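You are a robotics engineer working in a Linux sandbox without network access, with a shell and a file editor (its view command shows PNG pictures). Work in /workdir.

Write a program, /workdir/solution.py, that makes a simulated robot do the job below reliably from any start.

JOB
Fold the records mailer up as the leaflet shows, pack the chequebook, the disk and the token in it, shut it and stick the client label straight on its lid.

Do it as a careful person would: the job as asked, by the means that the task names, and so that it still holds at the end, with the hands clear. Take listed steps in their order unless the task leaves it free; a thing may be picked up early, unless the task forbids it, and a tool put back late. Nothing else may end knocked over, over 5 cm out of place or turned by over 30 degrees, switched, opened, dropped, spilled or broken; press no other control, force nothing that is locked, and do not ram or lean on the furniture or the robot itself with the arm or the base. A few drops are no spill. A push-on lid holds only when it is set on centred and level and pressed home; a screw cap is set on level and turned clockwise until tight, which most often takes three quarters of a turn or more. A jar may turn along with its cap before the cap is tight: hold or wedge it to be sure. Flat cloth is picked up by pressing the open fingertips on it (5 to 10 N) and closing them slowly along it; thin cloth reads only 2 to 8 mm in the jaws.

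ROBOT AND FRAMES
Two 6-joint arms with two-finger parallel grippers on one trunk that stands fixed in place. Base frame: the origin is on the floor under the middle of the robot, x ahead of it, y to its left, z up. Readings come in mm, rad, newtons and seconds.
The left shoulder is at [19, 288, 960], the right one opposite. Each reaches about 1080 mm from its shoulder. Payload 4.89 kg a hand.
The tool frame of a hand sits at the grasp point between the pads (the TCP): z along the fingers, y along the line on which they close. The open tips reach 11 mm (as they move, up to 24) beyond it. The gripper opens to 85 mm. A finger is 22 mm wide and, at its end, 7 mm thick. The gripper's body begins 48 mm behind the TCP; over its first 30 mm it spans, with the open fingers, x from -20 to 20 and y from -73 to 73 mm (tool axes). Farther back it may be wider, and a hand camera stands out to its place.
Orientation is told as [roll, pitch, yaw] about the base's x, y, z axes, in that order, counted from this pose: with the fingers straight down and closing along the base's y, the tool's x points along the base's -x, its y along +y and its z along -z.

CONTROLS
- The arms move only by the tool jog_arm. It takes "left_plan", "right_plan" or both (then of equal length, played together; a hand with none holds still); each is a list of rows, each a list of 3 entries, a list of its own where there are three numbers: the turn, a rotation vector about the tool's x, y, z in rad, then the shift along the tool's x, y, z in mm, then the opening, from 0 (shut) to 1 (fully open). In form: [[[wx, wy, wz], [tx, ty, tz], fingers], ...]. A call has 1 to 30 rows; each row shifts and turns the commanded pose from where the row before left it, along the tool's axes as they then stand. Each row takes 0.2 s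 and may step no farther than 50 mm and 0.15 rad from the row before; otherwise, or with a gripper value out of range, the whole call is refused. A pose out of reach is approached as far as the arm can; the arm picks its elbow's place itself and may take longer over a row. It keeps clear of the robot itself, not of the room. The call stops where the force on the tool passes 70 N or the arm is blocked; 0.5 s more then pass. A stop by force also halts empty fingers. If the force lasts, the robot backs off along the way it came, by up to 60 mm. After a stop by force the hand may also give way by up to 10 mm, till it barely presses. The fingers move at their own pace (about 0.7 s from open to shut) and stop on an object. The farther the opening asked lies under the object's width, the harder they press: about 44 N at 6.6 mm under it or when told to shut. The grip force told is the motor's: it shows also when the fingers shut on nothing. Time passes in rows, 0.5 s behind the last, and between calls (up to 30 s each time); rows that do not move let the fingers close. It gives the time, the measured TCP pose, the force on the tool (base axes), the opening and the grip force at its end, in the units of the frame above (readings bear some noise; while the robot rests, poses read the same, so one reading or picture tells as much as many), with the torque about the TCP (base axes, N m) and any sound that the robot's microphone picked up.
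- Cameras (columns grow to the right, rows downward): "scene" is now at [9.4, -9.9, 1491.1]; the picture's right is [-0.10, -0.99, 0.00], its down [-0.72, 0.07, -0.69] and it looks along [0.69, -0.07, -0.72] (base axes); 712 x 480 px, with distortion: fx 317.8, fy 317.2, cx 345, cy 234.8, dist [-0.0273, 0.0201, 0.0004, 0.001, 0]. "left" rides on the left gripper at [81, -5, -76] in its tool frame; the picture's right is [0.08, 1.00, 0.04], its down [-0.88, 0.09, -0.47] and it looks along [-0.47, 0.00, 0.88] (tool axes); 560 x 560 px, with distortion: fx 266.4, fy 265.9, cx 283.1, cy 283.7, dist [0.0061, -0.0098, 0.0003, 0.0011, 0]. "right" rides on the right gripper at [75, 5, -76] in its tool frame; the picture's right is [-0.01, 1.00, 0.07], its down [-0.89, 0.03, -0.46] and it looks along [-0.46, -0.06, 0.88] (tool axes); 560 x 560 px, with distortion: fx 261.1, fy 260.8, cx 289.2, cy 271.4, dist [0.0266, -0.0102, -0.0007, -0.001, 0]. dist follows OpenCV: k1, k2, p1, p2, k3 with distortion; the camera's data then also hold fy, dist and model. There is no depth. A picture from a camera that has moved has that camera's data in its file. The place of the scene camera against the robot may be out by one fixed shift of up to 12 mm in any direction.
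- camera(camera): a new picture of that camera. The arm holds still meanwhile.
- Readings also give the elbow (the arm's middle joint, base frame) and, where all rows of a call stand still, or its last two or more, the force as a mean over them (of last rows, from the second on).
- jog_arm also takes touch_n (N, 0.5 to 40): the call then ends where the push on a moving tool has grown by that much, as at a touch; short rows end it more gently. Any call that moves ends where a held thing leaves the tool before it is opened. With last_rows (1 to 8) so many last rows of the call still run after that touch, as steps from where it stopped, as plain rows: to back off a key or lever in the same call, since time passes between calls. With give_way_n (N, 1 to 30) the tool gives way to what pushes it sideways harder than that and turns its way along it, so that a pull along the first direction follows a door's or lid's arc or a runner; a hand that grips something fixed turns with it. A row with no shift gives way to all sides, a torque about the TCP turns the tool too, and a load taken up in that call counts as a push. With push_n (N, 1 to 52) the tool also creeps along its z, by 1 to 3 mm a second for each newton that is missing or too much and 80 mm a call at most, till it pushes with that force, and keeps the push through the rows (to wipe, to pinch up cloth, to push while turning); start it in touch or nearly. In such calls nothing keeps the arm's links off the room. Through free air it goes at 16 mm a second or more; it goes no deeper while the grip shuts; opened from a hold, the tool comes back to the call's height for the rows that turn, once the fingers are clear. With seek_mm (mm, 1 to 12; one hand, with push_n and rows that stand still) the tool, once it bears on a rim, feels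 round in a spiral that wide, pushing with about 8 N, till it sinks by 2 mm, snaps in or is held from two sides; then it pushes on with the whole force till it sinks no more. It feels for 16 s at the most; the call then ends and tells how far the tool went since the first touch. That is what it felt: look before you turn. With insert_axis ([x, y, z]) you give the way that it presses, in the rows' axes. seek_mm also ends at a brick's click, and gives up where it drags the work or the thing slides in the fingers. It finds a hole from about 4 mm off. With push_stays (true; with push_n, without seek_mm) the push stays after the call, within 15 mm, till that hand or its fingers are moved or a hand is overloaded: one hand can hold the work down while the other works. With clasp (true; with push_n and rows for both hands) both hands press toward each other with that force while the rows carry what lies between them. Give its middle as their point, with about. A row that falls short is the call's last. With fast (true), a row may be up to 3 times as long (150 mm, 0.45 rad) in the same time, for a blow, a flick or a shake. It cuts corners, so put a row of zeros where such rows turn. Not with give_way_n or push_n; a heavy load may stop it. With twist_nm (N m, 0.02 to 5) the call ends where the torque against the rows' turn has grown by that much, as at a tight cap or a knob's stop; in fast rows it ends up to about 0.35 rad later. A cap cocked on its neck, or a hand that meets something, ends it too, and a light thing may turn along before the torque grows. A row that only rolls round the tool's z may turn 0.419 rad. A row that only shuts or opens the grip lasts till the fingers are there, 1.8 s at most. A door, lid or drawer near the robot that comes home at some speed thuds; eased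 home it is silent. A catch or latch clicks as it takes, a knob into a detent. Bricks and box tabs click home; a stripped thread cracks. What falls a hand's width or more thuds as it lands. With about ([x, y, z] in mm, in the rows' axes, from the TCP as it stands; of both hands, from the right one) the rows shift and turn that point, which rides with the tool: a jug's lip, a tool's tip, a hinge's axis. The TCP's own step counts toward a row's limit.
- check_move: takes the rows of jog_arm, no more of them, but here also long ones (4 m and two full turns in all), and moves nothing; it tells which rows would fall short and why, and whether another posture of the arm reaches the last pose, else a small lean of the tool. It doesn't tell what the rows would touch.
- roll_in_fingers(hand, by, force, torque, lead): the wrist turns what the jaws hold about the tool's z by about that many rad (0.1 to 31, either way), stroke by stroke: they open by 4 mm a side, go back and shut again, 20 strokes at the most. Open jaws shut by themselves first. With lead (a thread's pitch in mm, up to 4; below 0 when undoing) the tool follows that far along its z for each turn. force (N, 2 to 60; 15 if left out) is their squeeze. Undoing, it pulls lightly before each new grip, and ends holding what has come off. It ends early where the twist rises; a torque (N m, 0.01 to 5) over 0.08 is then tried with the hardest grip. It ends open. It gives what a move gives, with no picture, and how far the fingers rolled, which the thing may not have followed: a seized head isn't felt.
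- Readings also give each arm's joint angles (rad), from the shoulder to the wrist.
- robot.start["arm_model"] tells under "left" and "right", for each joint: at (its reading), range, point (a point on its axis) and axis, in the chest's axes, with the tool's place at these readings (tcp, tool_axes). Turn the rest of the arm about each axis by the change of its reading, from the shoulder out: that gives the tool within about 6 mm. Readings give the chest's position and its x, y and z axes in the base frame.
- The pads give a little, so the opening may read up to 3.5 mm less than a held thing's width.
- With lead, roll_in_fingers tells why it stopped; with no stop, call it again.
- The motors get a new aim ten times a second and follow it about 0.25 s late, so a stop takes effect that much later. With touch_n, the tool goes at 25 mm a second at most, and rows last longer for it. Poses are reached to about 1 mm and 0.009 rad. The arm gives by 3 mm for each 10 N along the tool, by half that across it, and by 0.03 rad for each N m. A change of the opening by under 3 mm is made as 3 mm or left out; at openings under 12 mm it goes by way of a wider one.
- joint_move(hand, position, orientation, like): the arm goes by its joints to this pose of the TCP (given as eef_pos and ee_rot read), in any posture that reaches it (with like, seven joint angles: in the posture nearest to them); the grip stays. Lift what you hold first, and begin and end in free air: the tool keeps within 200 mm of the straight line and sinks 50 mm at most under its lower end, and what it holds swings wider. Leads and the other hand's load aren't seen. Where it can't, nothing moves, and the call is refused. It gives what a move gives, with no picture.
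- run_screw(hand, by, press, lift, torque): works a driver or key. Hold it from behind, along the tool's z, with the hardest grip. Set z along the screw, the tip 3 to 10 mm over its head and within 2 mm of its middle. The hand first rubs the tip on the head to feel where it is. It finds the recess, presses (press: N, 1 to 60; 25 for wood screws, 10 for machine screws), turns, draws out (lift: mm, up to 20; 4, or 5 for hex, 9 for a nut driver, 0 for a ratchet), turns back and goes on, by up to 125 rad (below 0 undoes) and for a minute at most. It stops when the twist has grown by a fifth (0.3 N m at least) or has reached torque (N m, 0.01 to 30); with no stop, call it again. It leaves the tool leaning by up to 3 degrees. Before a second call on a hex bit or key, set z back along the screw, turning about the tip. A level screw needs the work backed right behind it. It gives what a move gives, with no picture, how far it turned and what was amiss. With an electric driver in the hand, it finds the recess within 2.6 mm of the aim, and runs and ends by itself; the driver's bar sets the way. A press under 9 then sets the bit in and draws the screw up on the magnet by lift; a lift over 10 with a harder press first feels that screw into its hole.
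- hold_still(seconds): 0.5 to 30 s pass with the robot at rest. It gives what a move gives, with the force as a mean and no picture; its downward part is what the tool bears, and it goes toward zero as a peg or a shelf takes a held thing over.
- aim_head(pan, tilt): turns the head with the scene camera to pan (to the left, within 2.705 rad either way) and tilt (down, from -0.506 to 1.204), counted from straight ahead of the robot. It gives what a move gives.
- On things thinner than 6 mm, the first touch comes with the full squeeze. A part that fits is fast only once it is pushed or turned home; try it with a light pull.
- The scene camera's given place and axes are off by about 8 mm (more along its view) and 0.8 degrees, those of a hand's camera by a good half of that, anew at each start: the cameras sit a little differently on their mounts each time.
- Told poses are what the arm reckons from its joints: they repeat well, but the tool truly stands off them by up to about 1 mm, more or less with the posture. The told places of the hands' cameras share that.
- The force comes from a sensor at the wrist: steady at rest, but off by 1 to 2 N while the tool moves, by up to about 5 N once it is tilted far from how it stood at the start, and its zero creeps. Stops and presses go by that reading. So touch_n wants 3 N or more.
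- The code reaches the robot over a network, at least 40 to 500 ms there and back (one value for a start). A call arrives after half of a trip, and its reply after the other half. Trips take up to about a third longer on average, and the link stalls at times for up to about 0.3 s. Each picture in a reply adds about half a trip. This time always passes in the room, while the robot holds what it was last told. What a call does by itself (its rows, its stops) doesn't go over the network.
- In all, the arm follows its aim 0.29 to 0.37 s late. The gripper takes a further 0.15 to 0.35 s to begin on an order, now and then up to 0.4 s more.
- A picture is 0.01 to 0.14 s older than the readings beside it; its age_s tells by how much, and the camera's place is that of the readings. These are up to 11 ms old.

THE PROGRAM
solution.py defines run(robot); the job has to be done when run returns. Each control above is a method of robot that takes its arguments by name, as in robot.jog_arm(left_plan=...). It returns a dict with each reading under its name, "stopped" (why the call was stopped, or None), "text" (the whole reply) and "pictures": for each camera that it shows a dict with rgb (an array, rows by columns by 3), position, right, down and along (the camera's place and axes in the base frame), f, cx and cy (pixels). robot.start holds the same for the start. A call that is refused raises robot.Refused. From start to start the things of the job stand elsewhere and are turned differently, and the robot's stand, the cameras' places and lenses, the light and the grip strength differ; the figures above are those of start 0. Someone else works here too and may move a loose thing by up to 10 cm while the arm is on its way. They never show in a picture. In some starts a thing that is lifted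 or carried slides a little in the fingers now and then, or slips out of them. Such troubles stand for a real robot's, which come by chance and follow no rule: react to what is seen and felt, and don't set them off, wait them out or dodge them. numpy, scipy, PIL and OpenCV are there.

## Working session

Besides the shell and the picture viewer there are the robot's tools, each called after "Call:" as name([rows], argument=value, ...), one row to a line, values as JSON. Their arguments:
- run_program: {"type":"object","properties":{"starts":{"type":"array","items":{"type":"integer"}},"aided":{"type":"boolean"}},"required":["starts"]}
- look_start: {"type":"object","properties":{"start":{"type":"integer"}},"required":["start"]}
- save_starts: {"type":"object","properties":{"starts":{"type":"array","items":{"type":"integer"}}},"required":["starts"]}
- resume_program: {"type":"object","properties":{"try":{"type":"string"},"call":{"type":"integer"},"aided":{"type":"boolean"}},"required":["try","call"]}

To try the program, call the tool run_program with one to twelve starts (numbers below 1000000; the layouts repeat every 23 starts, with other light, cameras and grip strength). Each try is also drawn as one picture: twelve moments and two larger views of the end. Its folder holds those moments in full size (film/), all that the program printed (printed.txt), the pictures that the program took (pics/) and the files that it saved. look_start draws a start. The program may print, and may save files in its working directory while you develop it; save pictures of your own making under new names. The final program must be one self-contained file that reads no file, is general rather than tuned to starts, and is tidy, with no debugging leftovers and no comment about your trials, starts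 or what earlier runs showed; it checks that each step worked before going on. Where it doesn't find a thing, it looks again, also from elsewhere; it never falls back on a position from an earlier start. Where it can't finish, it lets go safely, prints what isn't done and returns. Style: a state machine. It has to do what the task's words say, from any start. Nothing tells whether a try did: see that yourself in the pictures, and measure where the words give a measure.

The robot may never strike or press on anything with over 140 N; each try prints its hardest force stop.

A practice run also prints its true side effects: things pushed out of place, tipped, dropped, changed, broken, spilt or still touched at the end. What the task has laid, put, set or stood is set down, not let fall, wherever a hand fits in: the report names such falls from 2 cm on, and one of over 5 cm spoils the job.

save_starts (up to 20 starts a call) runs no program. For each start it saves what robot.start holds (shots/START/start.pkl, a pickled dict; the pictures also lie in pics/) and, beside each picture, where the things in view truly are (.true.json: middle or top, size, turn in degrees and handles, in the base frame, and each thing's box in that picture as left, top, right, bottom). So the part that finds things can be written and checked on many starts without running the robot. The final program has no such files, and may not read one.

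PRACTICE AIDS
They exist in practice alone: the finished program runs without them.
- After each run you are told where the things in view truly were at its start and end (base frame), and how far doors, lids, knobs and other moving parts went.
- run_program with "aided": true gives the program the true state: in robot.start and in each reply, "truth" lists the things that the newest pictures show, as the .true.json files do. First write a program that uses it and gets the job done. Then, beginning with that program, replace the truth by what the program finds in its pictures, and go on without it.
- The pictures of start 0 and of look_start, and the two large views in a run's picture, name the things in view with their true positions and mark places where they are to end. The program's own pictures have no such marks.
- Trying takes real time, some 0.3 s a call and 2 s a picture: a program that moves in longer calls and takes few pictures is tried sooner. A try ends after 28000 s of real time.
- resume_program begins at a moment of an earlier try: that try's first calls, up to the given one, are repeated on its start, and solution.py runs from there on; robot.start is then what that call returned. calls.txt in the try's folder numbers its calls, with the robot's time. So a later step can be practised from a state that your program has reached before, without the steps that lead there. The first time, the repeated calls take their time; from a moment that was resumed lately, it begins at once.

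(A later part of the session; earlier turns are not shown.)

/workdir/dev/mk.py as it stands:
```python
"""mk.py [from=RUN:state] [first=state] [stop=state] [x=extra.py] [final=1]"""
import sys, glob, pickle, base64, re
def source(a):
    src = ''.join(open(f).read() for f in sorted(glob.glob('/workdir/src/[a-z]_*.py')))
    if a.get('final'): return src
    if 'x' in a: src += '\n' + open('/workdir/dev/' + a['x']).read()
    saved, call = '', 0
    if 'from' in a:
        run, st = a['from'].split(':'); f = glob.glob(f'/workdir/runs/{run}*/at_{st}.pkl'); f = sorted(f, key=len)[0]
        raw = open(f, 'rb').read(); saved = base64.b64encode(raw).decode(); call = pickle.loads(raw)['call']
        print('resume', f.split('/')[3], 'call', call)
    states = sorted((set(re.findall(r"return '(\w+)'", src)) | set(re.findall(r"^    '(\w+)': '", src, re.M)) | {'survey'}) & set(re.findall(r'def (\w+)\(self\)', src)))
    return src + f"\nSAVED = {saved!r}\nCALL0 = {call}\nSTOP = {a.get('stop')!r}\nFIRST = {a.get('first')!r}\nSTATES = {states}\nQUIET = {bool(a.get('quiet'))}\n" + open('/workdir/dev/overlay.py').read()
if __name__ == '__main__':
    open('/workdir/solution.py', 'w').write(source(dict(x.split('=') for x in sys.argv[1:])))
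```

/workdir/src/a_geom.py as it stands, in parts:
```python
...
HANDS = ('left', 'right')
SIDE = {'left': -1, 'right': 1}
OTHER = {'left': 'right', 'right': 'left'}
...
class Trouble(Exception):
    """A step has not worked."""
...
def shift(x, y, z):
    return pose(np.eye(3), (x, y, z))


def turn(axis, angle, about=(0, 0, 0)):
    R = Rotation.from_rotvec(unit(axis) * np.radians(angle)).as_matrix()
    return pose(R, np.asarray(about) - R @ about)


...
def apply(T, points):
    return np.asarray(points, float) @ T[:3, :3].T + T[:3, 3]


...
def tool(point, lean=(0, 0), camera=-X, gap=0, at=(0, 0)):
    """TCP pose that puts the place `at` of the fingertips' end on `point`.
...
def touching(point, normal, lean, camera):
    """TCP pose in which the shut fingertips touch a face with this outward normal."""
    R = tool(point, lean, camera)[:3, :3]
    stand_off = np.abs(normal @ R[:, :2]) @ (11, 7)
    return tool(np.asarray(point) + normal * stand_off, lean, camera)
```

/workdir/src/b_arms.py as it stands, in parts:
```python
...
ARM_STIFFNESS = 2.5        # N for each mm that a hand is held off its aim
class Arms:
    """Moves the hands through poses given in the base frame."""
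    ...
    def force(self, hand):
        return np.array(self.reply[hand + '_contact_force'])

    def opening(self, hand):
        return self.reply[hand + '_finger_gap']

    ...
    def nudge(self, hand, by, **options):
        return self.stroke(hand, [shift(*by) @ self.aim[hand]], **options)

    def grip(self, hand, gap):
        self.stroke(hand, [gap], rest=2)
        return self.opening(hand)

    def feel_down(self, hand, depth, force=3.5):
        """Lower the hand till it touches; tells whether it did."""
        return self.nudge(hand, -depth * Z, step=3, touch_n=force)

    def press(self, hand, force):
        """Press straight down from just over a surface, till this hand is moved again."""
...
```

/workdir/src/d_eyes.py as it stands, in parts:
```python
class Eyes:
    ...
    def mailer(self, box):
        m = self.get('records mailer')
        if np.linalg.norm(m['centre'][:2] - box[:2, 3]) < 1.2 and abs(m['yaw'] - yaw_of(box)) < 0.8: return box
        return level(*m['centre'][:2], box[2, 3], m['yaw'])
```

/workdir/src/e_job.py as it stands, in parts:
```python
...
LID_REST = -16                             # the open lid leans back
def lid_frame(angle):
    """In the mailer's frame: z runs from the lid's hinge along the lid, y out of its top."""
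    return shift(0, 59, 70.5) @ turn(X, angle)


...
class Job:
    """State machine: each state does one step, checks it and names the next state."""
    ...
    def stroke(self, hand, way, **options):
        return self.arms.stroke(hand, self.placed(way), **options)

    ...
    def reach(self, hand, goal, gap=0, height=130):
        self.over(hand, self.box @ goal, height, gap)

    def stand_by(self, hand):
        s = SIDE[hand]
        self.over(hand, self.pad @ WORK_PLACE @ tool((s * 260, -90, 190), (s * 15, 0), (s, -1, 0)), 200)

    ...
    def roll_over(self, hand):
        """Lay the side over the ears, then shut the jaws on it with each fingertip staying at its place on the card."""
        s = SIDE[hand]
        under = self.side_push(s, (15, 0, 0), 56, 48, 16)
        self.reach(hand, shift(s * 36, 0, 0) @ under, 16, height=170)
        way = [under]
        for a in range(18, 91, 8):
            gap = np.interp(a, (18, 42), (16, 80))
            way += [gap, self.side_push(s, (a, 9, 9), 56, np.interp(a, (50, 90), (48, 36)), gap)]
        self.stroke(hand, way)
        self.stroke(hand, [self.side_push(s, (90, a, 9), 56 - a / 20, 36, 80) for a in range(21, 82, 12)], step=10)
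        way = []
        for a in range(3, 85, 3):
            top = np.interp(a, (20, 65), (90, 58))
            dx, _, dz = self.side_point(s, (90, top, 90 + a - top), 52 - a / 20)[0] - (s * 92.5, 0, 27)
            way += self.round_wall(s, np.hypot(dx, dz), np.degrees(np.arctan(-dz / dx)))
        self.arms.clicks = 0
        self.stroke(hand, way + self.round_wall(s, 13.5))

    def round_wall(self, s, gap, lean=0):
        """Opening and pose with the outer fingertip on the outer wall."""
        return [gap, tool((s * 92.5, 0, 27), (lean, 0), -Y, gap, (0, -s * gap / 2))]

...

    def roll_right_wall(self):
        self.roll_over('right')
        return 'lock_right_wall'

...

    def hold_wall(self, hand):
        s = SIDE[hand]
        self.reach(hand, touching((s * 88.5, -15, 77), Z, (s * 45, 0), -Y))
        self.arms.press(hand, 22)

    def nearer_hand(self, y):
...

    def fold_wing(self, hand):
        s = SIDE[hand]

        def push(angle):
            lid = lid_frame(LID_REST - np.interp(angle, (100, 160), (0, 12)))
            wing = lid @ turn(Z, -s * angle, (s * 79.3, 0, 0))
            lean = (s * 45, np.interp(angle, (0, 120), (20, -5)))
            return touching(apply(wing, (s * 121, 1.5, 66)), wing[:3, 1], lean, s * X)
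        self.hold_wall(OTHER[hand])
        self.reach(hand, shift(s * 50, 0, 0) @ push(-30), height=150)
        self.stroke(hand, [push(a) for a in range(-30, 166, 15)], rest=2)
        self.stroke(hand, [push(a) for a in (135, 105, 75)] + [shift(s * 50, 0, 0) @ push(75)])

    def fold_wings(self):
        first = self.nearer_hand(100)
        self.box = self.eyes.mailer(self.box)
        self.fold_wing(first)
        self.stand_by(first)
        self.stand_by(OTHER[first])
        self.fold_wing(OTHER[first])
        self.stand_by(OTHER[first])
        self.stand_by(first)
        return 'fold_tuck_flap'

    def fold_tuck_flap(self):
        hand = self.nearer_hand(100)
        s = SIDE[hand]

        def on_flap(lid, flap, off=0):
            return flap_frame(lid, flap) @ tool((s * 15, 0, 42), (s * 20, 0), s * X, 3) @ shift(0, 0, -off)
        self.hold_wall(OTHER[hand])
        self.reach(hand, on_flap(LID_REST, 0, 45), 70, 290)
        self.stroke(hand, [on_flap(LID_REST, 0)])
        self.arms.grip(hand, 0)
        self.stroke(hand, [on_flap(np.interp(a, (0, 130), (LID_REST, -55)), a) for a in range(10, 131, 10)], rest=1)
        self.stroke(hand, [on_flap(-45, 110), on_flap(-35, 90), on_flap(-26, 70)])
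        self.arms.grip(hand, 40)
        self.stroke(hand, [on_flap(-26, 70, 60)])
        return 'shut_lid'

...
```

Call:
resume_program(try="032_start0", call=99, aided=true)

```text
start 0: the program ran to its end; ended at 325 s after 38 calls; force stops 0; side effects: records left side is still touched; records left roll is still touched; records left inner is still touched; picture: runs/037_start0/film.png
truly, at the start (base frame, mm): records mailer middle [799.0, -316.0, 738.0], turned -46.0 degrees; chequebook middle [737.0, -42.0, 744.0], turned 91.0 degrees; records mailer inside top [802.0, -313.0, 740.0], turned -46.0 degrees; disk middle [522.0, -40.0, 743.0], turned 8.0 degrees; token middle [807.0, 28.0, 745.0], turned 142.0 degrees; client label middle [1080.0, -372.0, 807.0], turned -40.0 degrees; records mailer left front ear middle [654.0, -298.0, 738.0], turned to -0.0 degrees (shut 90.0, open 0.0); records mailer front wall middle [733.0, -380.0, 738.0], turned to 0.0 degrees (shut 90.0, open 0.0); records mailer left wall top middle [686.0, -198.0, 738.0], turned to -0.0 degrees (shut 90.0, open 0.0); records mailer left outer wall middle [712.0, -225.0, 738.0], turned to -0.0 degrees (shut 90.0, open 0.0); records mailer left inner wall middle [660.0, -172.0, 738.0], turned to -0.0 degrees (shut 90.0, open 0.0); records mailer right front ear middle [813.0, -461.0, 738.0], turned to -0.0 degrees (shut 90.0, open 0.0)
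truly, at the end (base frame, mm): records mailer middle [655.0, -109.0, 738.0], turned -86.0 degrees; chequebook middle [420.0, 73.0, 740.0], turned -176.0 degrees; records mailer inside top [659.0, -108.0, 740.0], turned -86.0 degrees; disk middle [359.0, -39.0, 740.0], turned 6.0 degrees; token middle [409.0, -120.0, 741.0], turned -175.0 degrees; client label middle [1080.0, -372.0, 807.0], turned -40.0 degrees; records mailer left inner wall middle [649.0, -31.0, 775.0], turned to 84.3 degrees (shut 90.0, open 0.0); records mailer left wall top middle [649.0, -20.0, 808.0], turned to 83.4 degrees (shut 90.0, open 0.0); records mailer left outer wall middle [648.0, -17.0, 773.0], turned to 89.1 degrees (shut 90.0, open 0.0); records mailer left back ear middle [682.0, -19.0, 773.0], turned to 89.4 degrees (shut 90.0, open 0.0); records mailer left front ear middle [615.0, -24.0, 772.0], turned to 89.5 degrees (shut 90.0, open 0.0); records mailer front wall middle [595.0, -113.0, 773.0], turned to 87.8 degrees (shut 90.0, open 0.0); records mailer back wall middle [715.0, -104.0, 773.0], turned to 87.7 degrees (shut 90.0, open 0.0); records mailer left lid wing middle [726.0, 2.0, 862.0], turned to 0.5 degrees (shut 90.0, open 0.0); records mailer lid middle [734.0, -103.0, 862.0], turned to -15.6 degrees (shut 90.0, open 0.0); records mailer right inner wall middle [661.0, -192.0, 774.0], turned to 94.0 degrees (shut 90.0, open 0.0)
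truly, parts that move: records mailer left front ear turns from 90 (shut) to 0 (open) degrees: -0 at the start, -0 to 89.9 on the way, 89.5 at the end; records mailer front wall turns from 90 (shut) to 0 (open) degrees: 0 at the start, 0 to 87.8 on the way, 87.8 at the end; records mailer left wall top turns from 90 (shut) to 0 (open) degrees: -0 at the start, -0 to 98 on the way, 83.4 at the end; records mailer left outer wall turns from 90 (shut) to 0 (open) degrees: -0 at the start, -0 to 90.3 on the way, 89.1 at the end; records mailer left inner wall turns from 90 (shut) to 0 (open) degrees: -0 at the start, -0 to 84.3 on the way, 84.3 at the end; records mailer right front ear turns from 90 (shut) to 0 (open) degrees: -0 at the start, -0 to 96.9 on the way, 89.5 at the end; records mailer left back ear turns from 90 (shut) to 0 (open) degrees: 90.3 at the start, 74.2 to 91 on the way, 89.4 at the end; records mailer back wall turns from 90 (shut) to 0 (open) degrees: 89.6 at the start, 82.5 to 89.7 on the way, 87.7 at the end
 F1,-1,-1 g80.0 LFe=70 RFe=90 RBe=90 RO=90 RT=9 RI=8 
103 roll_over:10 R 64,-0,51 F1,0,2 g80.4 M(1,-1,0 y-1 t0) RFe=97 RT=71 RI=20 
104 roll_over:17 R 85,-0,28 F-3,1,3 g14.8 M(0,-1,0 y-1 t0) RFe=90 RT=62 RI=111 
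== lock_right_wall call 104 t=260
105 lock_righ:1 L -88,30,26 F0,-2,1 g2.9 LFe=72 
106 lock_righ:2 L -88,30,26 F1,-1,0 g24.8 M(1,-1,0 y-1 t0) B=86 LBe=79 RI=113 
107 press_tab:3 L 0,-44,100 F4,0,-1 g0.0 M(0,-1,0 y-1 t0) F=82 B=83 LBe=74 
108 press_tab:4 L 89,-43,86 F5,-1,-1 g0.0 Lid=-16 
109 press_tab:5 L 89,-43,79 F5,-1,0 g0.0 left hand): the force on the tool changed 
110 press_tab:7 L 89,-43,77 F3,-2,23 g0.0 RT=66 RI=109 
111 press_tab:8 R 86,-0,27 F0,-2,0 g13.2 LFe=73 RT=69 RI=107 
112 press_tab:9 R 88,0,27 F-2,-2,0 g10.3 M(0,-1,1 y-1 t0) RI=109 
113 press_tab:7 L 89,-43,76 F3,-1,33 g0.0 M(0,-1,0 y-1 t0) 
114 press_tab:8 R 86,-0,27 F0,0,1 g13.9 M(0,-1,0 y0 t0) 
115 press_tab:9 R 88,0,27 F1,2,1 g9.6 RT=71 
116 press_tab:7 L 89,-43,76 F2,-2,43 g0.0 RT=72 
117 press_tab:8 R 86,-0,26 F1,-1,0 g13.7 M(0,-1,1 y0 t0) F=83 RT=79 RI=100 
118 press_tab:9 R 88,-0,27 F0,1,0 g9.6 M(0,-1,0 y0 t0) F=86 B=86 LFe=75 RT=86 RI=95  heard: click, click
119 press_tab:14 L 89,-43,93 F4,0,-2 g0.0 RT=87 RI=93 
120 press_tab:15 L 41,-42,94 F5,0,-2 g0.0 
== roll_left_wall call 120 t=286
121 roll_over:4 L -266,-1,24 F4,0,-1 g16.1 M(0,-2,0 y0 t0) 
122 roll_over:9 L -113,0,105 F2,0,-1 g80.4 M(0,-2,2 y0 t1) LBe=90 LO=90 LT=8 LI=7 
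123 roll_over:10 L -64,-0,51 F3,-1,0 g80.4 M(1,-2,0 y0 t0) LFe=90 LT=76 LI=12 
124 roll_over:17 L -83,0,30 F5,0,5 g22.3 M(-1,-2,1 y0 t0) LT=98 LI=64 
== lock_left_wall call 124 t=303
125 lock_left:1 R 88,0,27 F-1,0,0 g24.8 M(-2,-2,1 y0 t0) LI=66 RT=85 
126 press_tab:3 R -1,-44,100 F0,-1,0 g0.0 M(-2,-2,0 y0 t0) F=88 B=88 LT=95 LI=68 
127 press_tab:4 R -88,-43,87 F0,-1,0 g0.0 LT=93 LI=71 
128 press_tab:5 R -87,-43,75 F1,-1,2 g0.0 LO=89 LT=87 LI=79 right hand): the force on the tool changed
129 press_tab:7 R -87,-43,73 F3,-7,31 g0.0 LI=80 
130 press_tab:8 L -86,1,29 F-5,2,5 g19.2 
131 press_tab:9 L -86,1,30 F1,3,3 g19.2 LT=86 
132 press_tab:7 R -87,-43,73 F2,-9,47 g0.0 LI=82 
133 press_tab:8 L -87,1,30 F-1,4,8 g18.8 
134 press_tab:9 L -87,1,30 F3,5,10 g18.8 M(-2,-1,0 y0 t0) LT=84 
135 press_tab:7 R -87,-43,74 F0,-8,61 g0.0 LI=84 
136 press_tab:8 L -87,1,30 F0,8,10 g18.8 
137 press_tab:9 L -87,1,30 F5,10,9 g18.4 
TROUBLE the tabs of the left wall have not clicked home
END F=88 B=88 LFe=90 LBe=90 LO=89 LI=84 RFe=90 RBe=90 RO=90 RT=85 RI=93 Lid=-16 LT=84
```

```bash
cd /workdir && head -c -2900 runs/037_start0/printed.txt | cut -c1-160
```

```text
(no output)
```

```bash
cd /workdir && cat > dev/x1.py <<'E'
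def x1(self):
    a = self.arms; s = -1; hand = 'left'
    for k in range(3):
        for lean in (0, 6, 12, 6):
            g = a.opening(hand)
            self.stroke(hand, [0, self.round_wall(s, g, min(lean, (g - 10) * 1.5))[1]], rest=2)
            if a.opening(hand) < 11.5: break
        if a.opening(hand) < 11.5: break
    self.stroke(hand, self.round_wall(s, 13.5), rest=2)
    self.stroke(hand, self.round_wall(s, 9.5), rest=2)
    return 'done'
Job.x1 = x1
E
python dev/mk.py from=037:lock_left_wall first=x1 x=x1.py
```

```text
resume 037_start0 call 124
```

Call:
resume_program(try="037_start0", call=124, aided=true)

```text
start 0: the program ran to its end; ended at 316 s after 7 calls; force stops 0; side effects: records right side is still touched; records right inner is still touched; records left inner is still touched; picture: runs/038_start0/film.png
truly, at the start (base frame, mm): records mailer middle [799.0, -316.0, 738.0], turned -46.0 degrees; chequebook middle [737.0, -42.0, 744.0], turned 91.0 degrees; records mailer inside top [802.0, -313.0, 740.0], turned -46.0 degrees; disk middle [522.0, -40.0, 743.0], turned 8.0 degrees; token middle [807.0, 28.0, 745.0], turned 142.0 degrees; client label middle [1080.0, -372.0, 807.0], turned -40.0 degrees; records mailer left front ear middle [654.0, -298.0, 738.0], turned to -0.0 degrees (shut 90.0, open 0.0); records mailer front wall middle [733.0, -380.0, 738.0], turned to 0.0 degrees (shut 90.0, open 0.0); records mailer left wall top middle [686.0, -198.0, 738.0], turned to -0.0 degrees (shut 90.0, open 0.0); records mailer left outer wall middle [712.0, -225.0, 738.0], turned to -0.0 degrees (shut 90.0, open 0.0); records mailer left inner wall middle [660.0, -172.0, 738.0], turned to -0.0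 degrees (shut 90.0, open 0.0); records mailer right front ear middle [813.0, -461.0, 738.0], turned to -0.0 degrees (shut 90.0, open 0.0)
truly, at the end (base frame, mm): records mailer middle [655.0, -111.0, 738.0], turned -86.0 degrees; chequebook middle [420.0, 73.0, 740.0], turned -176.0 degrees; records mailer inside top [659.0, -111.0, 740.0], turned -86.0 degrees; disk middle [359.0, -39.0, 740.0], turned 6.0 degrees; token middle [409.0, -120.0, 741.0], turned -175.0 degrees; client label middle [1081.0, -372.0, 807.0], turned -40.0 degrees; records mailer right inner wall middle [660.0, -196.0, 774.0], turned to 97.1 degrees (shut 90.0, open 0.0); records mailer left inner wall middle [649.0, -28.0, 775.0], turned to 100.4 degrees (shut 90.0, open 0.0); records mailer right outer wall middle [661.0, -202.0, 773.0], turned to 89.7 degrees (shut 90.0, open 0.0); records mailer left outer wall middle [648.0, -21.0, 773.0], turned to 89.7 degrees (shut 90.0, open 0.0); records mailer left wall top middle [649.0, -24.0, 808.0], turned to 78.9 degrees (shut 90.0, open 0.0); records mailer right wall top middle [661.0, -199.0, 808.0], turned to 83.3 degrees (shut 90.0, open 0.0); records mailer right back ear middle [694.0, -196.0, 773.0], turned to 89.5 degrees (shut 90.0, open 0.0); records mailer left back ear middle [682.0, -22.0, 773.0], turned to 89.5 degrees (shut 90.0, open 0.0); records mailer left front ear middle [615.0, -26.0, 773.0], turned to 89.5 degrees (shut 90.0, open 0.0); records mailer right front ear middle [627.0, -201.0, 773.0], turned to 89.5 degrees (shut 90.0, open 0.0)
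truly, parts that move: records mailer left front ear turns from 90 (shut) to 0 (open) degrees: -0 at the start, -0 to 93.5 on the way, 89.5 at the end; records mailer front wall turns from 90 (shut) to 0 (open) degrees: 0 at the start, 0 to 86.5 on the way, 86.5 at the end; records mailer left wall top turns from 90 (shut) to 0 (open) degrees: -0 at the start, -0 to 98 on the way, 78.9 at the end; records mailer left outer wall turns from 90 (shut) to 0 (open) degrees: -0 at the start, -0 to 90.5 on the way, 89.7 at the end; records mailer left inner wall turns from 90 (shut) to 0 (open) degrees: -0 at the start, -0 to 111.7 on the way, 100.4 at the end; records mailer right front ear turns from 90 (shut) to 0 (open) degrees: -0 at the start, -0 to 96.9 on the way, 89.5 at the end; records mailer left back ear turns from 90 (shut) to 0 (open) degrees: 90.3 at the start, 74.2 to 93.4 on the way, 89.5 at the end; records mailer back wall turns from 90 (shut) to 0 (open) degrees: 89.6 at the start, 82.5 to 89.7 on the way, 86.4 at the end
125 x1:5 L -82,1,30 F-4,-1,6 g22.1 M(1,-2,1 y0 t0) LFe=90 RFe=90 LBe=90 RBe=90 LO=89 LT=97 LI=65 RO=90 RT=86 RI=94 
126 x1:5 L -81,2,33 F-8,-2,13 g22.3 M(1,-1,2 y0 t1) LO=90 LT=92 LI=71 
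127 x1:5 L -80,3,36 F-14,0,20 g24.4 M(2,-1,3 y-1 t2) LFe=94 LBe=93 LT=90 LI=73 RT=84 RI=96 
128 x1:5 L -84,2,31 F-16,-1,12 g14.8 M(4,-1,0 y0 t0) LFe=92 LBe=92 LT=70 LI=105 RI=97 
129 x1:5 L -86,1,31 F-2,-1,7 g9.2 M(3,-1,0 y0 t0) LFe=90 LBe=90 LT=68 LI=112 
130 x1:8 L -87,-0,27 F-1,-1,0 g13.2 M(1,-1,0 y0 t0) LT=78 LI=101 
131 x1:9 L -88,-0,27 F1,-1,0 g10.3 M(0,-1,0 y0 t0) 
END LFe=90 RFe=90 LBe=90 RBe=90 LO=90 LT=78 LI=101 RO=90 RT=84 RI=97
```

```bash
cd /workdir && python - <<'E'
s=open('src/e_job.py').read()
i=s.index("        self.stroke(hand, way + self.round_wall(s, 13.5))"); j=s.index("    def roll_right_wall(self):")
s=s[:i]+'''        self.stroke(hand, way + self.round_wall(s, 13.5), rest=2)
        self.free_tabs(hand)

    def round_wall(self, s, gap, lean=0):
        """Opening and pose with the outer fingertip on the outer wall."""
        return [gap, tool((s * 92.5, 0, 25), (lean, 0), -Y, gap, (0, -s * gap / 2))]

    def free_tabs(self, hand):
        """Where the tabs drag on the base, rock the jaws so that they lift the inner wall."""
        s = SIDE[hand]
        for _ in range(4):
            gap = self.arms.opening(hand)
            if gap < 16.5:
                return
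            upright, rocked = (self.round_wall(s, gap, s * lean)[1] for lean in (0, min(9, 1.2 * (gap - 10))))
            self.stroke(hand, [0, upright, rocked], rest=2)
            self.stroke(hand, [upright] + self.round_wall(s, 13.5), rest=2)
        raise Trouble(f'the {hand} inner wall does not come down')

    def press_tabs_home(self, hand):
        """The other hand presses on the rolled wall while the jaws round it bring the tabs to their slots."""
        s, other, arms = SIDE[hand], OTHER[hand], self.arms

        def presser(x, y, z):
            return touching((s * x, y, z), Z, (-s * 57.5, -36), (s * 0.42, -0.91, 0))
        self.reach(other, presser(10, -60, 100))
        self.stroke(other, [presser(50, -52, 88), presser(88, -45, 80)])
        arms.feel_down(other, 16)
        for depth in (15, 6, 5, 2):
            arms.nudge(other, -depth * Z, step=4)
            self.stroke(hand, self.round_wall(s, 13.5), rest=2)
            self.stroke(hand, [8, self.round_wall(s, 9.5)[1]], rest=2)
            if arms.clicks >= 2:
                break
        else:
            raise Trouble(f'the tabs of the {hand} wall have not clicked home')
        self.stroke(other, [presser(88, -45, 80), presser(50, -52, 88), presser(10, -60, 100)])

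'''+s[j:]
open('src/e_job.py','w').write(s)
E
cat dev/dry_stubs.py; cat >> dev/dry_stubs.py <<'E'
Arms.clicks = property(lambda s: 2, lambda s, v: None)
Job.clear_space = lambda self: 'fetch_blank'
E
python dev/dry.py; python dev/mk.py from=032:roll_right_wall
```

```text
Eyes.mailer = lambda self, box: box
_grip = Arms.grip
Arms.grip = lambda self, hand, gap: _grip(self, hand, gap) + 8

stretch left raise_back_wall:12 3 starts; worst 0.22@6 0.25@3 0.3@0
near press_tabs_home:7<lock_right_wall:3 23 starts; worst 139@0 139@1 139@2
near press_tabs_home:8<lock_right_wall:3 23 starts; worst 139@0 139@1 139@2
near press_tabs_home:10<lock_right_wall:3 23 starts; worst 140@0 140@1 140@2
near press_tabs_home:11<lock_right_wall:3 23 starts; worst 142@0 142@1 142@2
near press_tabs_home:12<lock_right_wall:3 23 starts; worst 143@0 143@1 143@2
near press_tabs_home:17<lock_right_wall:3 23 starts; worst 141@0 141@1 141@2
near press_tabs_home:7<lock_left_wall:2 23 starts; worst 139@0 139@1 139@2
near press_tabs_home:8<lock_left_wall:2 23 starts; worst 139@0 139@1 139@2
near press_tabs_home:10<lock_left_wall:2 23 starts; worst 140@0 140@1 140@2
near press_tabs_home:11<lock_left_wall:2 23 starts; worst 142@0 142@1 142@2
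near press_tabs_home:12<lock_left_wall:2 23 starts; worst 143@0 143@1 143@2
near press_tabs_home:17<lock_left_wall:2 23 starts; worst 141@0 141@1 141@2
near roll_over:17<roll_right_wall:1 2 starts; worst 122@22 126@7
near lock_right_wall:1 2 starts; worst 120@22 125@7
near press_tabs_home:6<lock_right_wall:3 2 starts; worst 111@22 117@7
near roll_over:4<roll_left_wall:2 2 starts; worst 141@22 145@7
near roll_over:17<roll_left_wall:2 2 starts; worst 136@22 143@7
near press_tabs_home:6<lock_left_wall:2 2 starts; worst 142@22 149@7
near stand_by:2<fetch_blank:20 1 starts; worst 145@12
stretch right fold_wing:9<fold_wings:3 1 starts; worst 0.1@22
jump right fold_wing:9<fold_wings:3 1 starts; worst -0.47@22
resume 032_start0 call 99
```

Call:
resume_program(try="032_start0", call=99, aided=true)

```text
start 0: the program ran to its end; ended at 437 s after 82 calls; force stops 0; side effects: none; picture: runs/039_start0/film.png
truly, at the start (base frame, mm): records mailer middle [799.0, -316.0, 738.0], turned -46.0 degrees; chequebook middle [737.0, -42.0, 744.0], turned 91.0 degrees; records mailer inside top [802.0, -313.0, 740.0], turned -46.0 degrees; disk middle [522.0, -40.0, 743.0], turned 8.0 degrees; token middle [807.0, 28.0, 745.0], turned 142.0 degrees; client label middle [1080.0, -372.0, 807.0], turned -40.0 degrees; records mailer left front ear middle [654.0, -298.0, 738.0], turned to -0.0 degrees (shut 90.0, open 0.0); records mailer front wall middle [733.0, -380.0, 738.0], turned to 0.0 degrees (shut 90.0, open 0.0); records mailer left wall top middle [686.0, -198.0, 738.0], turned to -0.0 degrees (shut 90.0, open 0.0); records mailer left outer wall middle [712.0, -225.0, 738.0], turned to -0.0 degrees (shut 90.0, open 0.0); records mailer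 left inner wall middle [660.0, -172.0, 738.0], turned to -0.0 degrees (shut 90.0, open 0.0); records mailer right front ear middle [813.0, -461.0, 738.0], turned to -0.0 degrees (shut 90.0, open 0.0)
truly, at the end (base frame, mm): records mailer middle [627.0, -162.0, 738.0], turned -103.0 degrees; chequebook middle [420.0, 73.0, 740.0], turned -176.0 degrees; records mailer inside top [631.0, -163.0, 740.0], turned -103.0 degrees; disk middle [359.0, -39.0, 740.0], turned 6.0 degrees; token middle [409.0, -120.0, 741.0], turned -175.0 degrees; client label middle [1081.0, -372.0, 807.0], turned -40.0 degrees; records mailer right lid wing middle [617.0, -267.0, 845.0], turned to -10.7 degrees (shut 90.0, open 0.0); records mailer right wall top middle [607.0, -248.0, 807.0], turned to 94.9 degrees (shut 90.0, open 0.0); records mailer right outer wall middle [606.0, -251.0, 773.0], turned to 89.6 degrees (shut 90.0, open 0.0); records mailer right back ear middle [638.0, -255.0, 771.0], turned to 89.5 degrees (shut 90.0, open 0.0); records mailer right inner wall middle [608.0, -244.0, 773.0], turned to 85.3 degrees (shut 90.0, open 0.0); records mailer tuck flap middle [569.0, -149.0, 893.0], turned to -0.3 degrees (shut 90.0, open 0.0); records mailer lid middle [638.0, -165.0, 841.0], turned to 52.9 degrees (shut 90.0, open 0.0); records mailer left lid wing middle [665.0, -63.0, 845.0], turned to -10.2 degrees (shut 90.0, open 0.0); records mailer left wall top middle [647.0, -77.0, 807.0], turned to 94.9 degrees (shut 90.0, open 0.0); records mailer left front ear middle [615.0, -69.0, 772.0], turned to 89.5 degrees (shut 90.0, open 0.0)
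truly, parts that move: records mailer left front ear turns from 90 (shut) to 0 (open) degrees: -0 at the start, -0 to 90 on the way, 89.5 at the end; records mailer front wall turns from 90 (shut) to 0 (open) degrees: 0 at the start, 0 to 89.5 on the way, 89.5 at the end; records mailer left wall top turns from 90 (shut) to 0 (open) degrees: -0 at the start, -0 to 97.6 on the way, 94.9 at the end; records mailer left outer wall turns from 90 (shut) to 0 (open) degrees: -0 at the start, -0 to 90.4 on the way, 89.6 at the end; records mailer left inner wall turns from 90 (shut) to 0 (open) degrees: -0 at the start, -0 to 104.5 on the way, 85.2 at the end; records mailer right front ear turns from 90 (shut) to 0 (open) degrees: -0 at the start, -0 to 97 on the way, 89.5 at the end; records mailer left back ear turns from 90 (shut) to 0 (open) degrees: 90.3 at the start, 83.2 to 91.3 on the way, 89.5 at the end; records mailer back wall turns from 90 (shut) to 0 (open) degrees: 89.6 at the start, 82.4 to 91.1 on the way, 91 at the end
0,0 g0.0 M(33,-4,0 y-11 t0) Lid=4 RW=0 
147 stand_by:2 R 263,-81,191 F-1,0,0 g0.0 B=91 
148 stand_by:2 L -89,-15,50 F3,0,-2 g0.0 
149 stand_by:2 L -258,-90,190 F1,-1,-1 g0.0 Tk=0 
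150 hold_wall:2 R 91,-14,87 F4,-2,16 g0.0 M(33,-5,2 y-11 t1) 
151 hold_wall:2 R 87,-16,81 F3,-2,13 g0.0 M(37,-11,20 y-5 t19) Lid=36 RW=12 RT=89 RI=91 
152 hold_wall:3 R 89,-15,79 F3,-5,21 g0.0 M(38,-14,20 y-3 t18) B=90 
153 hold_wall:3 R 89,-16,78 F4,-5,21 g0.0 M(38,-14,19 y-3 t17) RW=14 
154 fold_wing:9 L -158,107,126 F3,0,-1 g0.0 M(38,-14,19 y-2 t16) 
155 fold_wing:10 L -53,76,145 F-30,4,10 g0.0 M(66,37,10 y-16 t6) Lid=34 LW=19 RW=17 LT=96 RT=92 RI=88 
156 fold_wing:11 L -151,41,145 F3,0,-2 g0.0 M(54,23,11 y-7 t7) Lid=38 Tk=-1 RW=14 RT=95 RI=85 
157 stand_by:2 L -257,-91,190 F1,-1,0 g0.0 M(53,24,12 y-7 t7) 
158 stand_by:2 R 86,-19,77 F-2,0,0 g0.0 M(56,25,0 y-14 t0) Lid=25 RW=9 
159 stand_by:2 R 263,-82,190 F-1,0,0 g0.0 M(55,22,0 y-17 t0) Lid=19 LW=6 RW=6 
== fold_tuck_flap call 159 t=386
160 hold_wall:2 L -89,-16,82 F4,0,-2 g0.0 LI=85 
161 hold_wall:3 L -89,-16,34 F3,0,-1 g0.0 
162 fold_tuck:7 R 33,117,270 F-1,1,0 g70.8 
163 fold_tuck:8 R 18,105,229 F-1,0,0 g70.8 
164 fold_tuck:9 R 15,103,222 F-1,1,0 g0.0 
165 fold_tuck:10 R 15,111,150 F3,-4,6 g0.0 B=91 Lid=60 Tk=1 LW=-4 
166 fold_tuck:11 R 15,80,204 F1,-2,0 g0.0 M(53,7,0 y-17 t0) Lid=30 LW=1 RW=1 
167 fold_tuck:12 R 15,79,205 F1,-2,0 g40.0 
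168 fold_tuck:13 R 36,40,246 F1,-2,-1 g40.0 
== shut_lid call 168 t=407
169 shut_lid:13 R 0,132,222 F0,0,0 g52.0 
170 shut_lid:15 R 0,33,170 F0,1,1 g52.0 M(53,7,1 y-17 t1) Lid=39 
171 shut_lid:16 R 1,-1,131 F-1,1,3 g54.8 M(53,6,5 y-17 t5) Lid=60 LW=-4 
172 shut_lid:17 R 1,-13,92 F-1,3,6 g67.6 M(53,5,10 y-17 t10) Lid=79 LW=-19 
173 shut_lid:18 R 1,-28,81 F0,2,4 g82.8 M(49,-15,5 y-16 t4) Lid=84 LW=-22 
174 shut_lid:19 R 1,-29,74 F0,2,6 g83.2 M(48,-20,0 y-16 t0) Lid=88 LW=-25 
175 shut_lid:20 R 1,-30,101 F0,1,1 g82.8 M(48,-21,3 y-16 t3) Lid=76 LW=-17 
176 shut_lid:21 R -0,-45,91 F0,0,2 g0.0 M(48,-21,0 y-16 t0) Lid=79 LW=-19 
177 shut_lid:22 R -1,-45,74 F0,1,3 g0.0 Lid=88 Tk=-0 LW=-25 right hand): the force on the tool changed
178 shut_lid:23 R -1,-45,113 F0,1,0 g0.0 M(44,-25,0 y-13 t0) Lid=66 LW=-11 
179 stand_by:2 L -89,-16,41 F4,0,-1 g0.0 
180 stand_by:2 L -257,-90,189 F1,-1,0 g0.0 M(49,-29,0 y-17 t0) 
181 stand_by:2 R 263,-81,190 F-1,0,0 g0.0 Lid=53 RW=-11 
== fetch_label call 181 t=437
END F=89 B=91 LFe=90 LBe=90 LO=90 LI=85 RFe=90 RBe=90 RO=90 RT=95 RI=85 Lid=53 LT=96 Tk=-0 RW=-11 LW=-11
```

```bash
cd /workdir && head -c -2900 runs/039_start0/printed.txt | cut -c1-160
```

```text
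== roll_right_wall call 99 t=241
100 roll_over:4 R 263,1,16 F0,-1,0 g16.1 M(1,0,0 y0 t0) F=84 B=90 LFe=77 LBe=90 LO=34 LI=1 
101 roll_over:4 R 265,0,23 F-1,-1,-1 g16.1 
102 roll_over:9 R 112,1,104 F1,-1,-1 g79.6 M(1,-1,0 y0 t0) LFe=70 RFe=90 RBe=90 RO=90 RT=9 RI=8 
103 roll_over:10 R 64,1,50 F1,-1,2 g80.4 M(0,-1,0 y-1 t0) RFe=97 RT=71 RI=20 
104 roll_over:17 R 85,1,25 F-1,1,3 g15.1 LFe=72 RFe=90 RT=61 RI=112 
105 roll_over:17 R 85,1,25 F0,1,3 g14.4 
== lock_right_wall call 105 t=261
106 lock_righ:1 L -88,30,26 F0,-1,1 g2.9 
107 lock_righ:2 L -88,30,26 F0,-1,0 g24.8 M(0,-2,0 y-1 t0) LBe=83 RI=114 
108 press_tab:6 L 10,-60,106 F5,0,0 g0.0 F=82 Lid=-16 
109 press_tab:7 L 89,-45,85 F5,0,-1 g0.0 
110 press_tab:8 L 88,-45,79 F5,0,0 g0.0 B=82 RT=63 RI=112 left hand): the force on the tool changed 
111 press_tab:10 L 87,-45,78 F1,-4,27 g0.0 LFe=73 RT=67 RI=108 
112 press_tab:11 R 86,1,25 F1,2,0 g13.7 RT=70 RI=105 
113 press_tab:12 R 88,1,25 F0,2,0 g9.6 RI=110 
114 press_tab:10 L 87,-45,77 F3,-1,38 g0.0 
115 press_tab:11 R 86,-1,26 F0,0,0 g13.9 RT=76 RI=103 
116 press_tab:12 R 88,-1,26 F2,-2,1 g9.6 
117 press_tab:10 L 87,-45,76 F3,-1,46 g0.0 RT=78 
118 press_tab:11 R 85,0,25 F0,0,0 g13.9 RT=80 RI=99  heard: click, click
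119 press_tab:12 R 88,1,25 F1,2,2 g9.6 B=84 
120 press_tab:17 L 11,-60,82 F5,0,-1 g0.0 M(0,-3,0 y0 t0) F=85 B=87 
== roll_left_wall call 120 t=287
121 roll_over:4 L -266,1,24 F4,0,-2 g16.1 M(0,0,0 y0 t0) 
122 roll_over:9 L -112,0,104 F1,-1,-1 g80.0 M(0,0,1 y0 t0) LBe=90 LO=90 LT=9 LI=8 
123 roll_over:10 L -64,-0,50 F2,0,-1 g80.4 M(1,0,0 y0 t0) LFe=90 LT=77 LI=12 
124 roll_over:17 L -83,0,28 F5,0,4 g22.8 M(-1,0,1 y0 t0) LT=98 LI=65 
125 roll_over:17 L -83,0,28 F4,0,4 g22.8 
126 free_tabs:8 L -84,1,28 F-8,-1,5 g15.6 M(2,0,0 y0 t0) LT=75 LI=97 
127 free_tabs:9 L -85,0,26 F0,1,3 g13.7 LT=71 LI=104 
== lock_left_wall call 127 t=309
128 lock_left:1 R 89,3,25 F-1,0,0 g25.2 
129 press_tab:6 R -12,-61,107 F1,-2,0 g0.0 M(1,0,0 y0 t0) F=88 
130 press_tab:6 R -10,-59,106 F1,-2,1 g0.0 
131 press_tab:7 R -88,-45,86 F1,-2,0 g0.0 M(1,-1,0 y0 t0) 
132 press_tab:8 R -88,-44,79 F0,-2,1 g0.0 right hand): the force on the tool changed
133 press_tab:10 R -88,-44,77 F-2,-3,39 g0.0 
134 press_tab:11 L -85,-0,25 F0,1,-1 g13.7 
135 press_tab:12 L -88,-1,24 F3,0,1 g9.6 M(1,0,0 y0 t0) LT=76 
136 press_tab:10 R -87,-45,76 F0,-3,52 g0.0 LT=79 LI=102 
137 press_tab:11 L -86,1,26 F0,0,0 g13.7 B=88 LT=90 LI=90  heard: click, click
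138 press_tab:12 L -88,0,25 F-2,-2,1 g9.6 
139 press_tab:17 R -10,-60,87 F0,-2,0 g0.0 M(1,0,1 y0 t0) F=89 LT=92 LI
```

```bash
cd /workdir && grep -E '^(139|14[0-7]) ' runs/039_start0/printed.txt | cut -c1-160
```

```text
139 press_tab:17 R -10,-60,87 F0,-2,0 g0.0 M(1,0,1 y0 t0) F=89 LT=92 LI=88 
140 lock_left:3 L -88,2,26 F0,-1,0 g24.8 M(1,0,0 y0 t0) 
141 stand_by:2 R 264,-83,190 F-1,0,0 g0.0 
142 hold_wall:2 L -88,-15,82 F3,0,-1 g0.0 
143 hold_wall:3 L -89,-15,44 F4,-1,-1 g0.0 M(9,0,0 y1 t0) 
144 fold_wing:9 R 159,108,126 F-1,0,1 g0.0 
145 fold_wing:10 R 48,72,145 F16,1,14 g0.0 M(2,12,0 y13 t0) Lid=22 Tk=-4 RW=13 LT=91 
146 fold_wing:11 R 150,41,144 F-1,0,0 g0.0 M(33,-4,0 y-11 t0) Lid=4 RW=0 
147 stand_by:2 R 263,-81,191 F-1,0,0 g0.0 B=91 
```

```bash
cd /workdir && python - <<'E'
s=open('src/e_job.py').read()
s=s.replace('''    def hold_wall(self, hand):
        s = SIDE[hand]
        self.reach(hand, touching((s * 88.5, -15, 77), Z, (s * 45, 0), -Y))
        self.arms.press(hand, 22)
''','''    def hold_wall(self, hand, x=87, y=-15):
        """Hold the box down with the fingertips' edge across the top of a side wall."""
        s = SIDE[hand]
        self.reach(hand, touching((s * x, y, 77), Z, (s * 26.6, -40.9), (s * 0.87, 0.5, 0)))
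        self.arms.press(hand, 24)
''')
s=s.replace('''        self.hold_wall(OTHER[hand])
        self.reach(hand, on_flap''','''        self.hold_wall(OTHER[hand], 94, -28)
        self.reach(hand, on_flap''')
s=s.replace('''        for depth in (15, 6, 5, 2):
            arms.nudge(other, -depth * Z, step=4)
            self.stroke(hand, self.round_wall(s, 13.5), rest=2)
            self.stroke(hand, [8, self.round_wall(s, 9.5)[1]], rest=2)
            if arms.clicks >= 2:
                break
''','''        for force, gap in ((32, 10), (38, 13.5), (42, 9), (45, 13.5), (48, 10), (50, 13.5), (52, 8), (54, 13.5), (54, 9.5)):
            arms.nudge(other, np.clip((arms.force(other)[2] - force) / ARM_STIFFNESS, -14, 0) * Z, step=4)
            self.stroke(hand, [gap, self.round_wall(s, max(gap, 10))[1]], rest=4)
            if arms.clicks >= 2:
                break
''')
s=s.replace('''        self.stroke(other, [presser(88, -45, 80), presser(50, -52, 88), presser(10, -60, 100)])
''','''        self.stroke(hand, [8, self.round_wall(s, 10)[1]], rest=1)
        arms.nudge(other, 36 * Z)
        self.reach(other, presser(10, -60, 100), height=0)
''')
open('src/e_job.py','w').write(s)
E
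python dev/dry.py | grep -v press_tabs; python dev/mk.py from=039:fold_wings
```

```text
stretch left raise_back_wall:12 3 starts; worst 0.22@6 0.25@3 0.3@0
near roll_over:17<roll_right_wall:1 2 starts; worst 122@22 126@7
near lock_right_wall:1 2 starts; worst 120@22 125@7
near roll_over:4<roll_left_wall:2 2 starts; worst 140@22 145@7
near roll_over:17<roll_left_wall:2 2 starts; worst 136@22 143@7
limit5 right hold_wall:3<fold_wing:8 2 starts; worst 0.0@22 0.01@7
limit5 right stand_by:2<fold_wings:8 2 starts; worst 0.0@22 0.01@7
near stand_by:2<shut_lid:24 2 starts; worst 127@22 133@7
near stand_by:2<fetch_blank:20 1 starts; worst 145@12
stretch right fold_wing:9<fold_wings:3 1 starts; worst 0.1@22
jump right fold_wing:9<fold_wings:3 1 starts; worst -0.47@22
IKFAIL right hold_wall:3<fold_wing:8 1 starts; worst 0@22
resume 039_start0 call 141
```

Call:
resume_program(try="039_start0", call=141, aided=true)

```text
start 0: the program ran to its end; ended at 444 s after 40 calls; force stops 0; side effects: none; picture: runs/040_start0/film.png
truly, at the start (base frame, mm): records mailer middle [799.0, -316.0, 738.0], turned -46.0 degrees; chequebook middle [737.0, -42.0, 744.0], turned 91.0 degrees; records mailer inside top [802.0, -313.0, 740.0], turned -46.0 degrees; disk middle [522.0, -40.0, 743.0], turned 8.0 degrees; token middle [807.0, 28.0, 745.0], turned 142.0 degrees; client label middle [1080.0, -372.0, 807.0], turned -40.0 degrees; records mailer left front ear middle [654.0, -298.0, 738.0], turned to -0.0 degrees (shut 90.0, open 0.0); records mailer front wall middle [733.0, -380.0, 738.0], turned to 0.0 degrees (shut 90.0, open 0.0); records mailer left wall top middle [686.0, -198.0, 738.0], turned to -0.0 degrees (shut 90.0, open 0.0);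 records mailer left outer wall middle [712.0, -225.0, 738.0], turned to -0.0 degrees (shut 90.0, open 0.0); records mailer left inner wall middle [660.0, -172.0, 738.0], turned to -0.0 degrees (shut 90.0, open 0.0); records mailer right front ear middle [813.0, -461.0, 738.0], turned to -0.0 degrees (shut 90.0, open 0.0)
truly, at the end (base frame, mm): records mailer middle [668.0, -113.0, 738.0], turned -88.0 degrees; chequebook middle [420.0, 73.0, 740.0], turned -176.0 degrees; records mailer inside top [672.0, -113.0, 740.0], turned -88.0 degrees; disk middle [359.0, -39.0, 740.0], turned 6.0 degrees; token middle [409.0, -120.0, 741.0], turned -175.0 degrees; client label middle [1081.0, -372.0, 807.0], turned -40.0 degrees; records mailer right lid wing middle [688.0, -217.0, 846.0], turned to -12.8 degrees (shut 90.0, open 0.0); records mailer left lid wing middle [682.0, -8.0, 848.0], turned to -17.3 degrees (shut 90.0, open 0.0); records mailer right wall top middle [671.0, -201.0, 807.0], turned to 91.4 degrees (shut 90.0, open 0.0); records mailer left wall top middle [665.0, -25.0, 807.0], turned to 94.9 degrees (shut 90.0, open 0.0); records mailer left front ear middle [632.0, -27.0, 772.0], turned to 89.5 degrees (shut 90.0, open 0.0); records mailer right outer wall middle [671.0, -204.0, 773.0], turned to 89.6 degrees (shut 90.0, open 0.0); records mailer right inner wall middle [671.0, -197.0, 773.0], turned to 88.0 degrees (shut 90.0, open 0.0); records mailer left outer wall middle [664.0, -22.0, 773.0], turned to 89.6 degrees (shut 90.0, open 0.0); records mailer tuck flap middle [610.0, -115.0, 894.0], turned to 1.2 degrees (shut 90.0, open 0.0); records mailer left inner wall middle [665.0, -29.0, 773.0], turned to 85.4 degrees (shut 90.0, open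 0.0)
truly, parts that move: records mailer left front ear turns from 90 (shut) to 0 (open) degrees: -0 at the start, -0 to 90.1 on the way, 89.5 at the end; records mailer front wall turns from 90 (shut) to 0 (open) degrees: 0 at the start, 0 to 89.5 on the way, 89.5 at the end; records mailer left wall top turns from 90 (shut) to 0 (open) degrees: -0 at the start, -0 to 97.6 on the way, 94.9 at the end; records mailer left outer wall turns from 90 (shut) to 0 (open) degrees: -0 at the start, -0 to 90.4 on the way, 89.6 at the end; records mailer left inner wall turns from 90 (shut) to 0 (open) degrees: -0 at the start, -0 to 104.5 on the way, 85.4 at the end; records mailer right front ear turns from 90 (shut) to 0 (open) degrees: -0 at the start, -0 to 97 on the way, 89.5 at the end; records mailer left back ear turns from 90 (shut) to 0 (open) degrees: 90.3 at the start, 83.2 to 91.3 on the way, 89.5 at the end; records mailer back wall turns from 90 (shut) to 0 (open) degrees: 89.6 at the start, 82.4 to 91 on the way, 91 at the end
e=90 LO=90 LT=91 LI=88 RT=80 
143 hold_wall:4 L -86,-15,75 F2,-2,24 g0.0 
144 fold_wing:9 R 159,108,126 F-2,0,0 g0.0 
145 fold_wing:10 R 48,72,147 F16,-4,20 g0.0 M(-5,8,0 y6 t0) Lid=17 RW=6 
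146 fold_wing:11 R 151,41,144 F-2,0,0 g0.0 M(-2,5,0 y3 t0) Lid=3 RW=0 
147 stand_by:2 R 264,-82,190 F-1,1,0 g0.0 B=91 
148 stand_by:2 L -87,-14,86 F2,-1,0 g0.0 
149 stand_by:2 L -256,-91,190 F1,-1,0 g0.0 RFe=90 RO=90 RI=100 
150 hold_wall:3 R 87,-15,82 F1,-2,0 g0.0 RBe=90 
151 hold_wall:4 R 87,-15,77 F1,-3,24 g0.0 
152 fold_wing:9 L -160,107,125 F3,0,-1 g0.0 
153 fold_wing:10 L -46,73,145 F-8,-3,14 g0.0 M(7,19,0 y-6 t0) Lid=20 LW=7 
154 fold_wing:11 L -152,41,144 F4,-1,-2 g0.0 M(3,13,0 y-2 t0) Lid=6 LW=0 RT=82 
155 stand_by:2 L -257,-91,190 F1,0,-1 g0.0 
156 stand_by:2 R 87,-15,88 F1,-3,-1 g0.0 
157 stand_by:2 R 263,-83,190 F-1,0,0 g0.0 
== fold_tuck_flap call 157 t=386
158 hold_wall:3 L -94,-28,83 F3,-1,0 g0.0 
159 hold_wall:4 L -94,-28,73 F3,-3,23 g0.0 
160 fold_tuck:7 R 34,117,268 F-1,1,0 g70.8 
161 fold_tuck:7 R 34,116,269 F-1,1,0 g70.8 
162 fold_tuck:8 R 18,105,229 F-1,1,1 g70.8 
163 fold_tuck:9 R 15,103,222 F-1,1,0 g0.0 
164 fold_tuck:10 R 16,109,150 F4,-8,9 g0.0 M(2,15,0 y-2 t0) Lid=55 Tk=2 LW=-2 RW=-10 LT=94 LI=86 
165 fold_tuck:11 R 16,81,204 F1,-3,0 g0.0 M(3,14,0 y-2 t0) Lid=30 RW=-1 
166 fold_tuck:12 R 16,79,205 F1,-3,0 g40.0 Lid=32 
167 fold_tuck:13 R 37,40,245 F1,-2,0 g40.0 M(3,15,0 y-2 t0) Lid=27 
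== shut_lid call 167 t=410
168 shut_lid:13 R -1,132,222 F0,0,0 g52.0 M(3,15,1 y-2 t0) 
169 shut_lid:15 R -0,33,170 F0,1,1 g52.0 M(3,15,0 y-2 t0) Lid=36 
170 shut_lid:16 R -0,-1,131 F-1,0,3 g54.8 M(3,14,0 y-2 t0) Lid=60 LW=-6 RW=-10 
171 shut_lid:17 R -0,-14,91 F0,1,4 g67.2 Lid=80 LW=-21 RT=91 
172 shut_lid:18 R -0,-30,84 F1,-1,6 g84.0 Tk=10 
173 shut_lid:19 R 0,-29,81 F1,0,18 g84.5 Lid=82 Tk=15 LW=-26 
174 shut_lid:20 R -0,-30,101 F0,1,0 g82.0 Lid=77 Tk=3 LW=-18 right hand): the held thing left the tool;
175 shut_lid:20 R -0,-30,101 F0,1,1 g81.6 
176 shut_lid:21 R 0,-45,90 F0,0,2 g0.0 M(3,15,0 y-2 t0) Lid=81 LW=-21 
177 shut_lid:22 R 0,-44,74 F0,1,3 g0.0 Lid=90 Tk=1 LW=-40 right hand): the force on the tool changed
178 shut_lid:23 R 0,-45,114 F0,0,0 g0.0 Lid=89 LW=-36 
179 stand_by:2 L -93,-28,82 F3,-1,0 g0.0 Lid=73 LW=-17 
180 stand_by:2 L -257,-91,191 F2,0,-1 g0.0 RW=-15 
181 stand_by:2 R 263,-82,190 F-1,0,-1 g0.0 RW=-13 RI=88 
== fetch_label call 181 t=444
END F=89 B=91 Lid=73 LFe=90 LBe=90 LO=90 LT=94 LI=86 RT=91 RW=-13 RFe=90 RO=90 RI=88 RBe=90 LW=-17 Tk=1
```

```bash
cd /workdir && python - <<'E'
s=open('src/e_job.py').read()
i=s.index("    def fold_wing(self, hand):"); j=s.index("    def fold_tuck_flap(self):")
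s=s[:i]+'''    def fold_wing(self, hand):
        """Crease a wing while the other hand pinches the far corner of the lid."""
        s, holder, lid = SIDE[hand], OTHER[hand], lid_frame(LID_REST)
        corner = lid @ tool((-s * 56, 0, 101), (-s * 38, 0), -s * X, 3)
        off_corner = corner @ shift(0, 0, -65)

        def push(angle):
            wing = lid @ turn(Z, -s * angle, (s * 79.3, 0, 0))
            lean = (s * 45, np.interp(angle, (0, 150), (10, -12)))
            return touching(apply(wing, (s * 123, 1.5, 66)), wing[:3, 1], lean, s * X)
        self.reach(holder, off_corner, 60, 0)
        self.stroke(holder, [corner])
        self.arms.grip(holder, 0)
        self.reach(hand, shift(s * 50, 0, 0) @ push(-15), height=0)
        self.stroke(hand, [push(a) for a in range(-15, 166, 15)], rest=2)
        self.stroke(hand, [push(a) for a in (135, 105, 70)] + [shift(s * 50, 0, 0) @ push(70)])
        self.arms.grip(holder, 30)
        self.stroke(holder, [off_corner])
        self.stand_by(holder)
        self.stand_by(hand)

    def fold_wings(self):
        self.stand_by('left')
        for hand in HANDS:
            self.box = self.eyes.mailer(self.box)
            self.fold_wing(hand)
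        self.box = self.eyes.mailer(self.box)
        return 'fold_tuck_flap'

'''+s[j:]
open('src/e_job.py','w').write(s)
E
python dev/dry.py | grep -v "press_tabs\|2 starts; worst.*@22.*@7"; python dev/mk.py from=039:fold_wings
```

```text
stretch left raise_back_wall:12 3 starts; worst 0.22@6 0.25@3 0.3@0
near stand_by:2<fetch_blank:20 1 starts; worst 145@12
resume 039_start0 call 141
```

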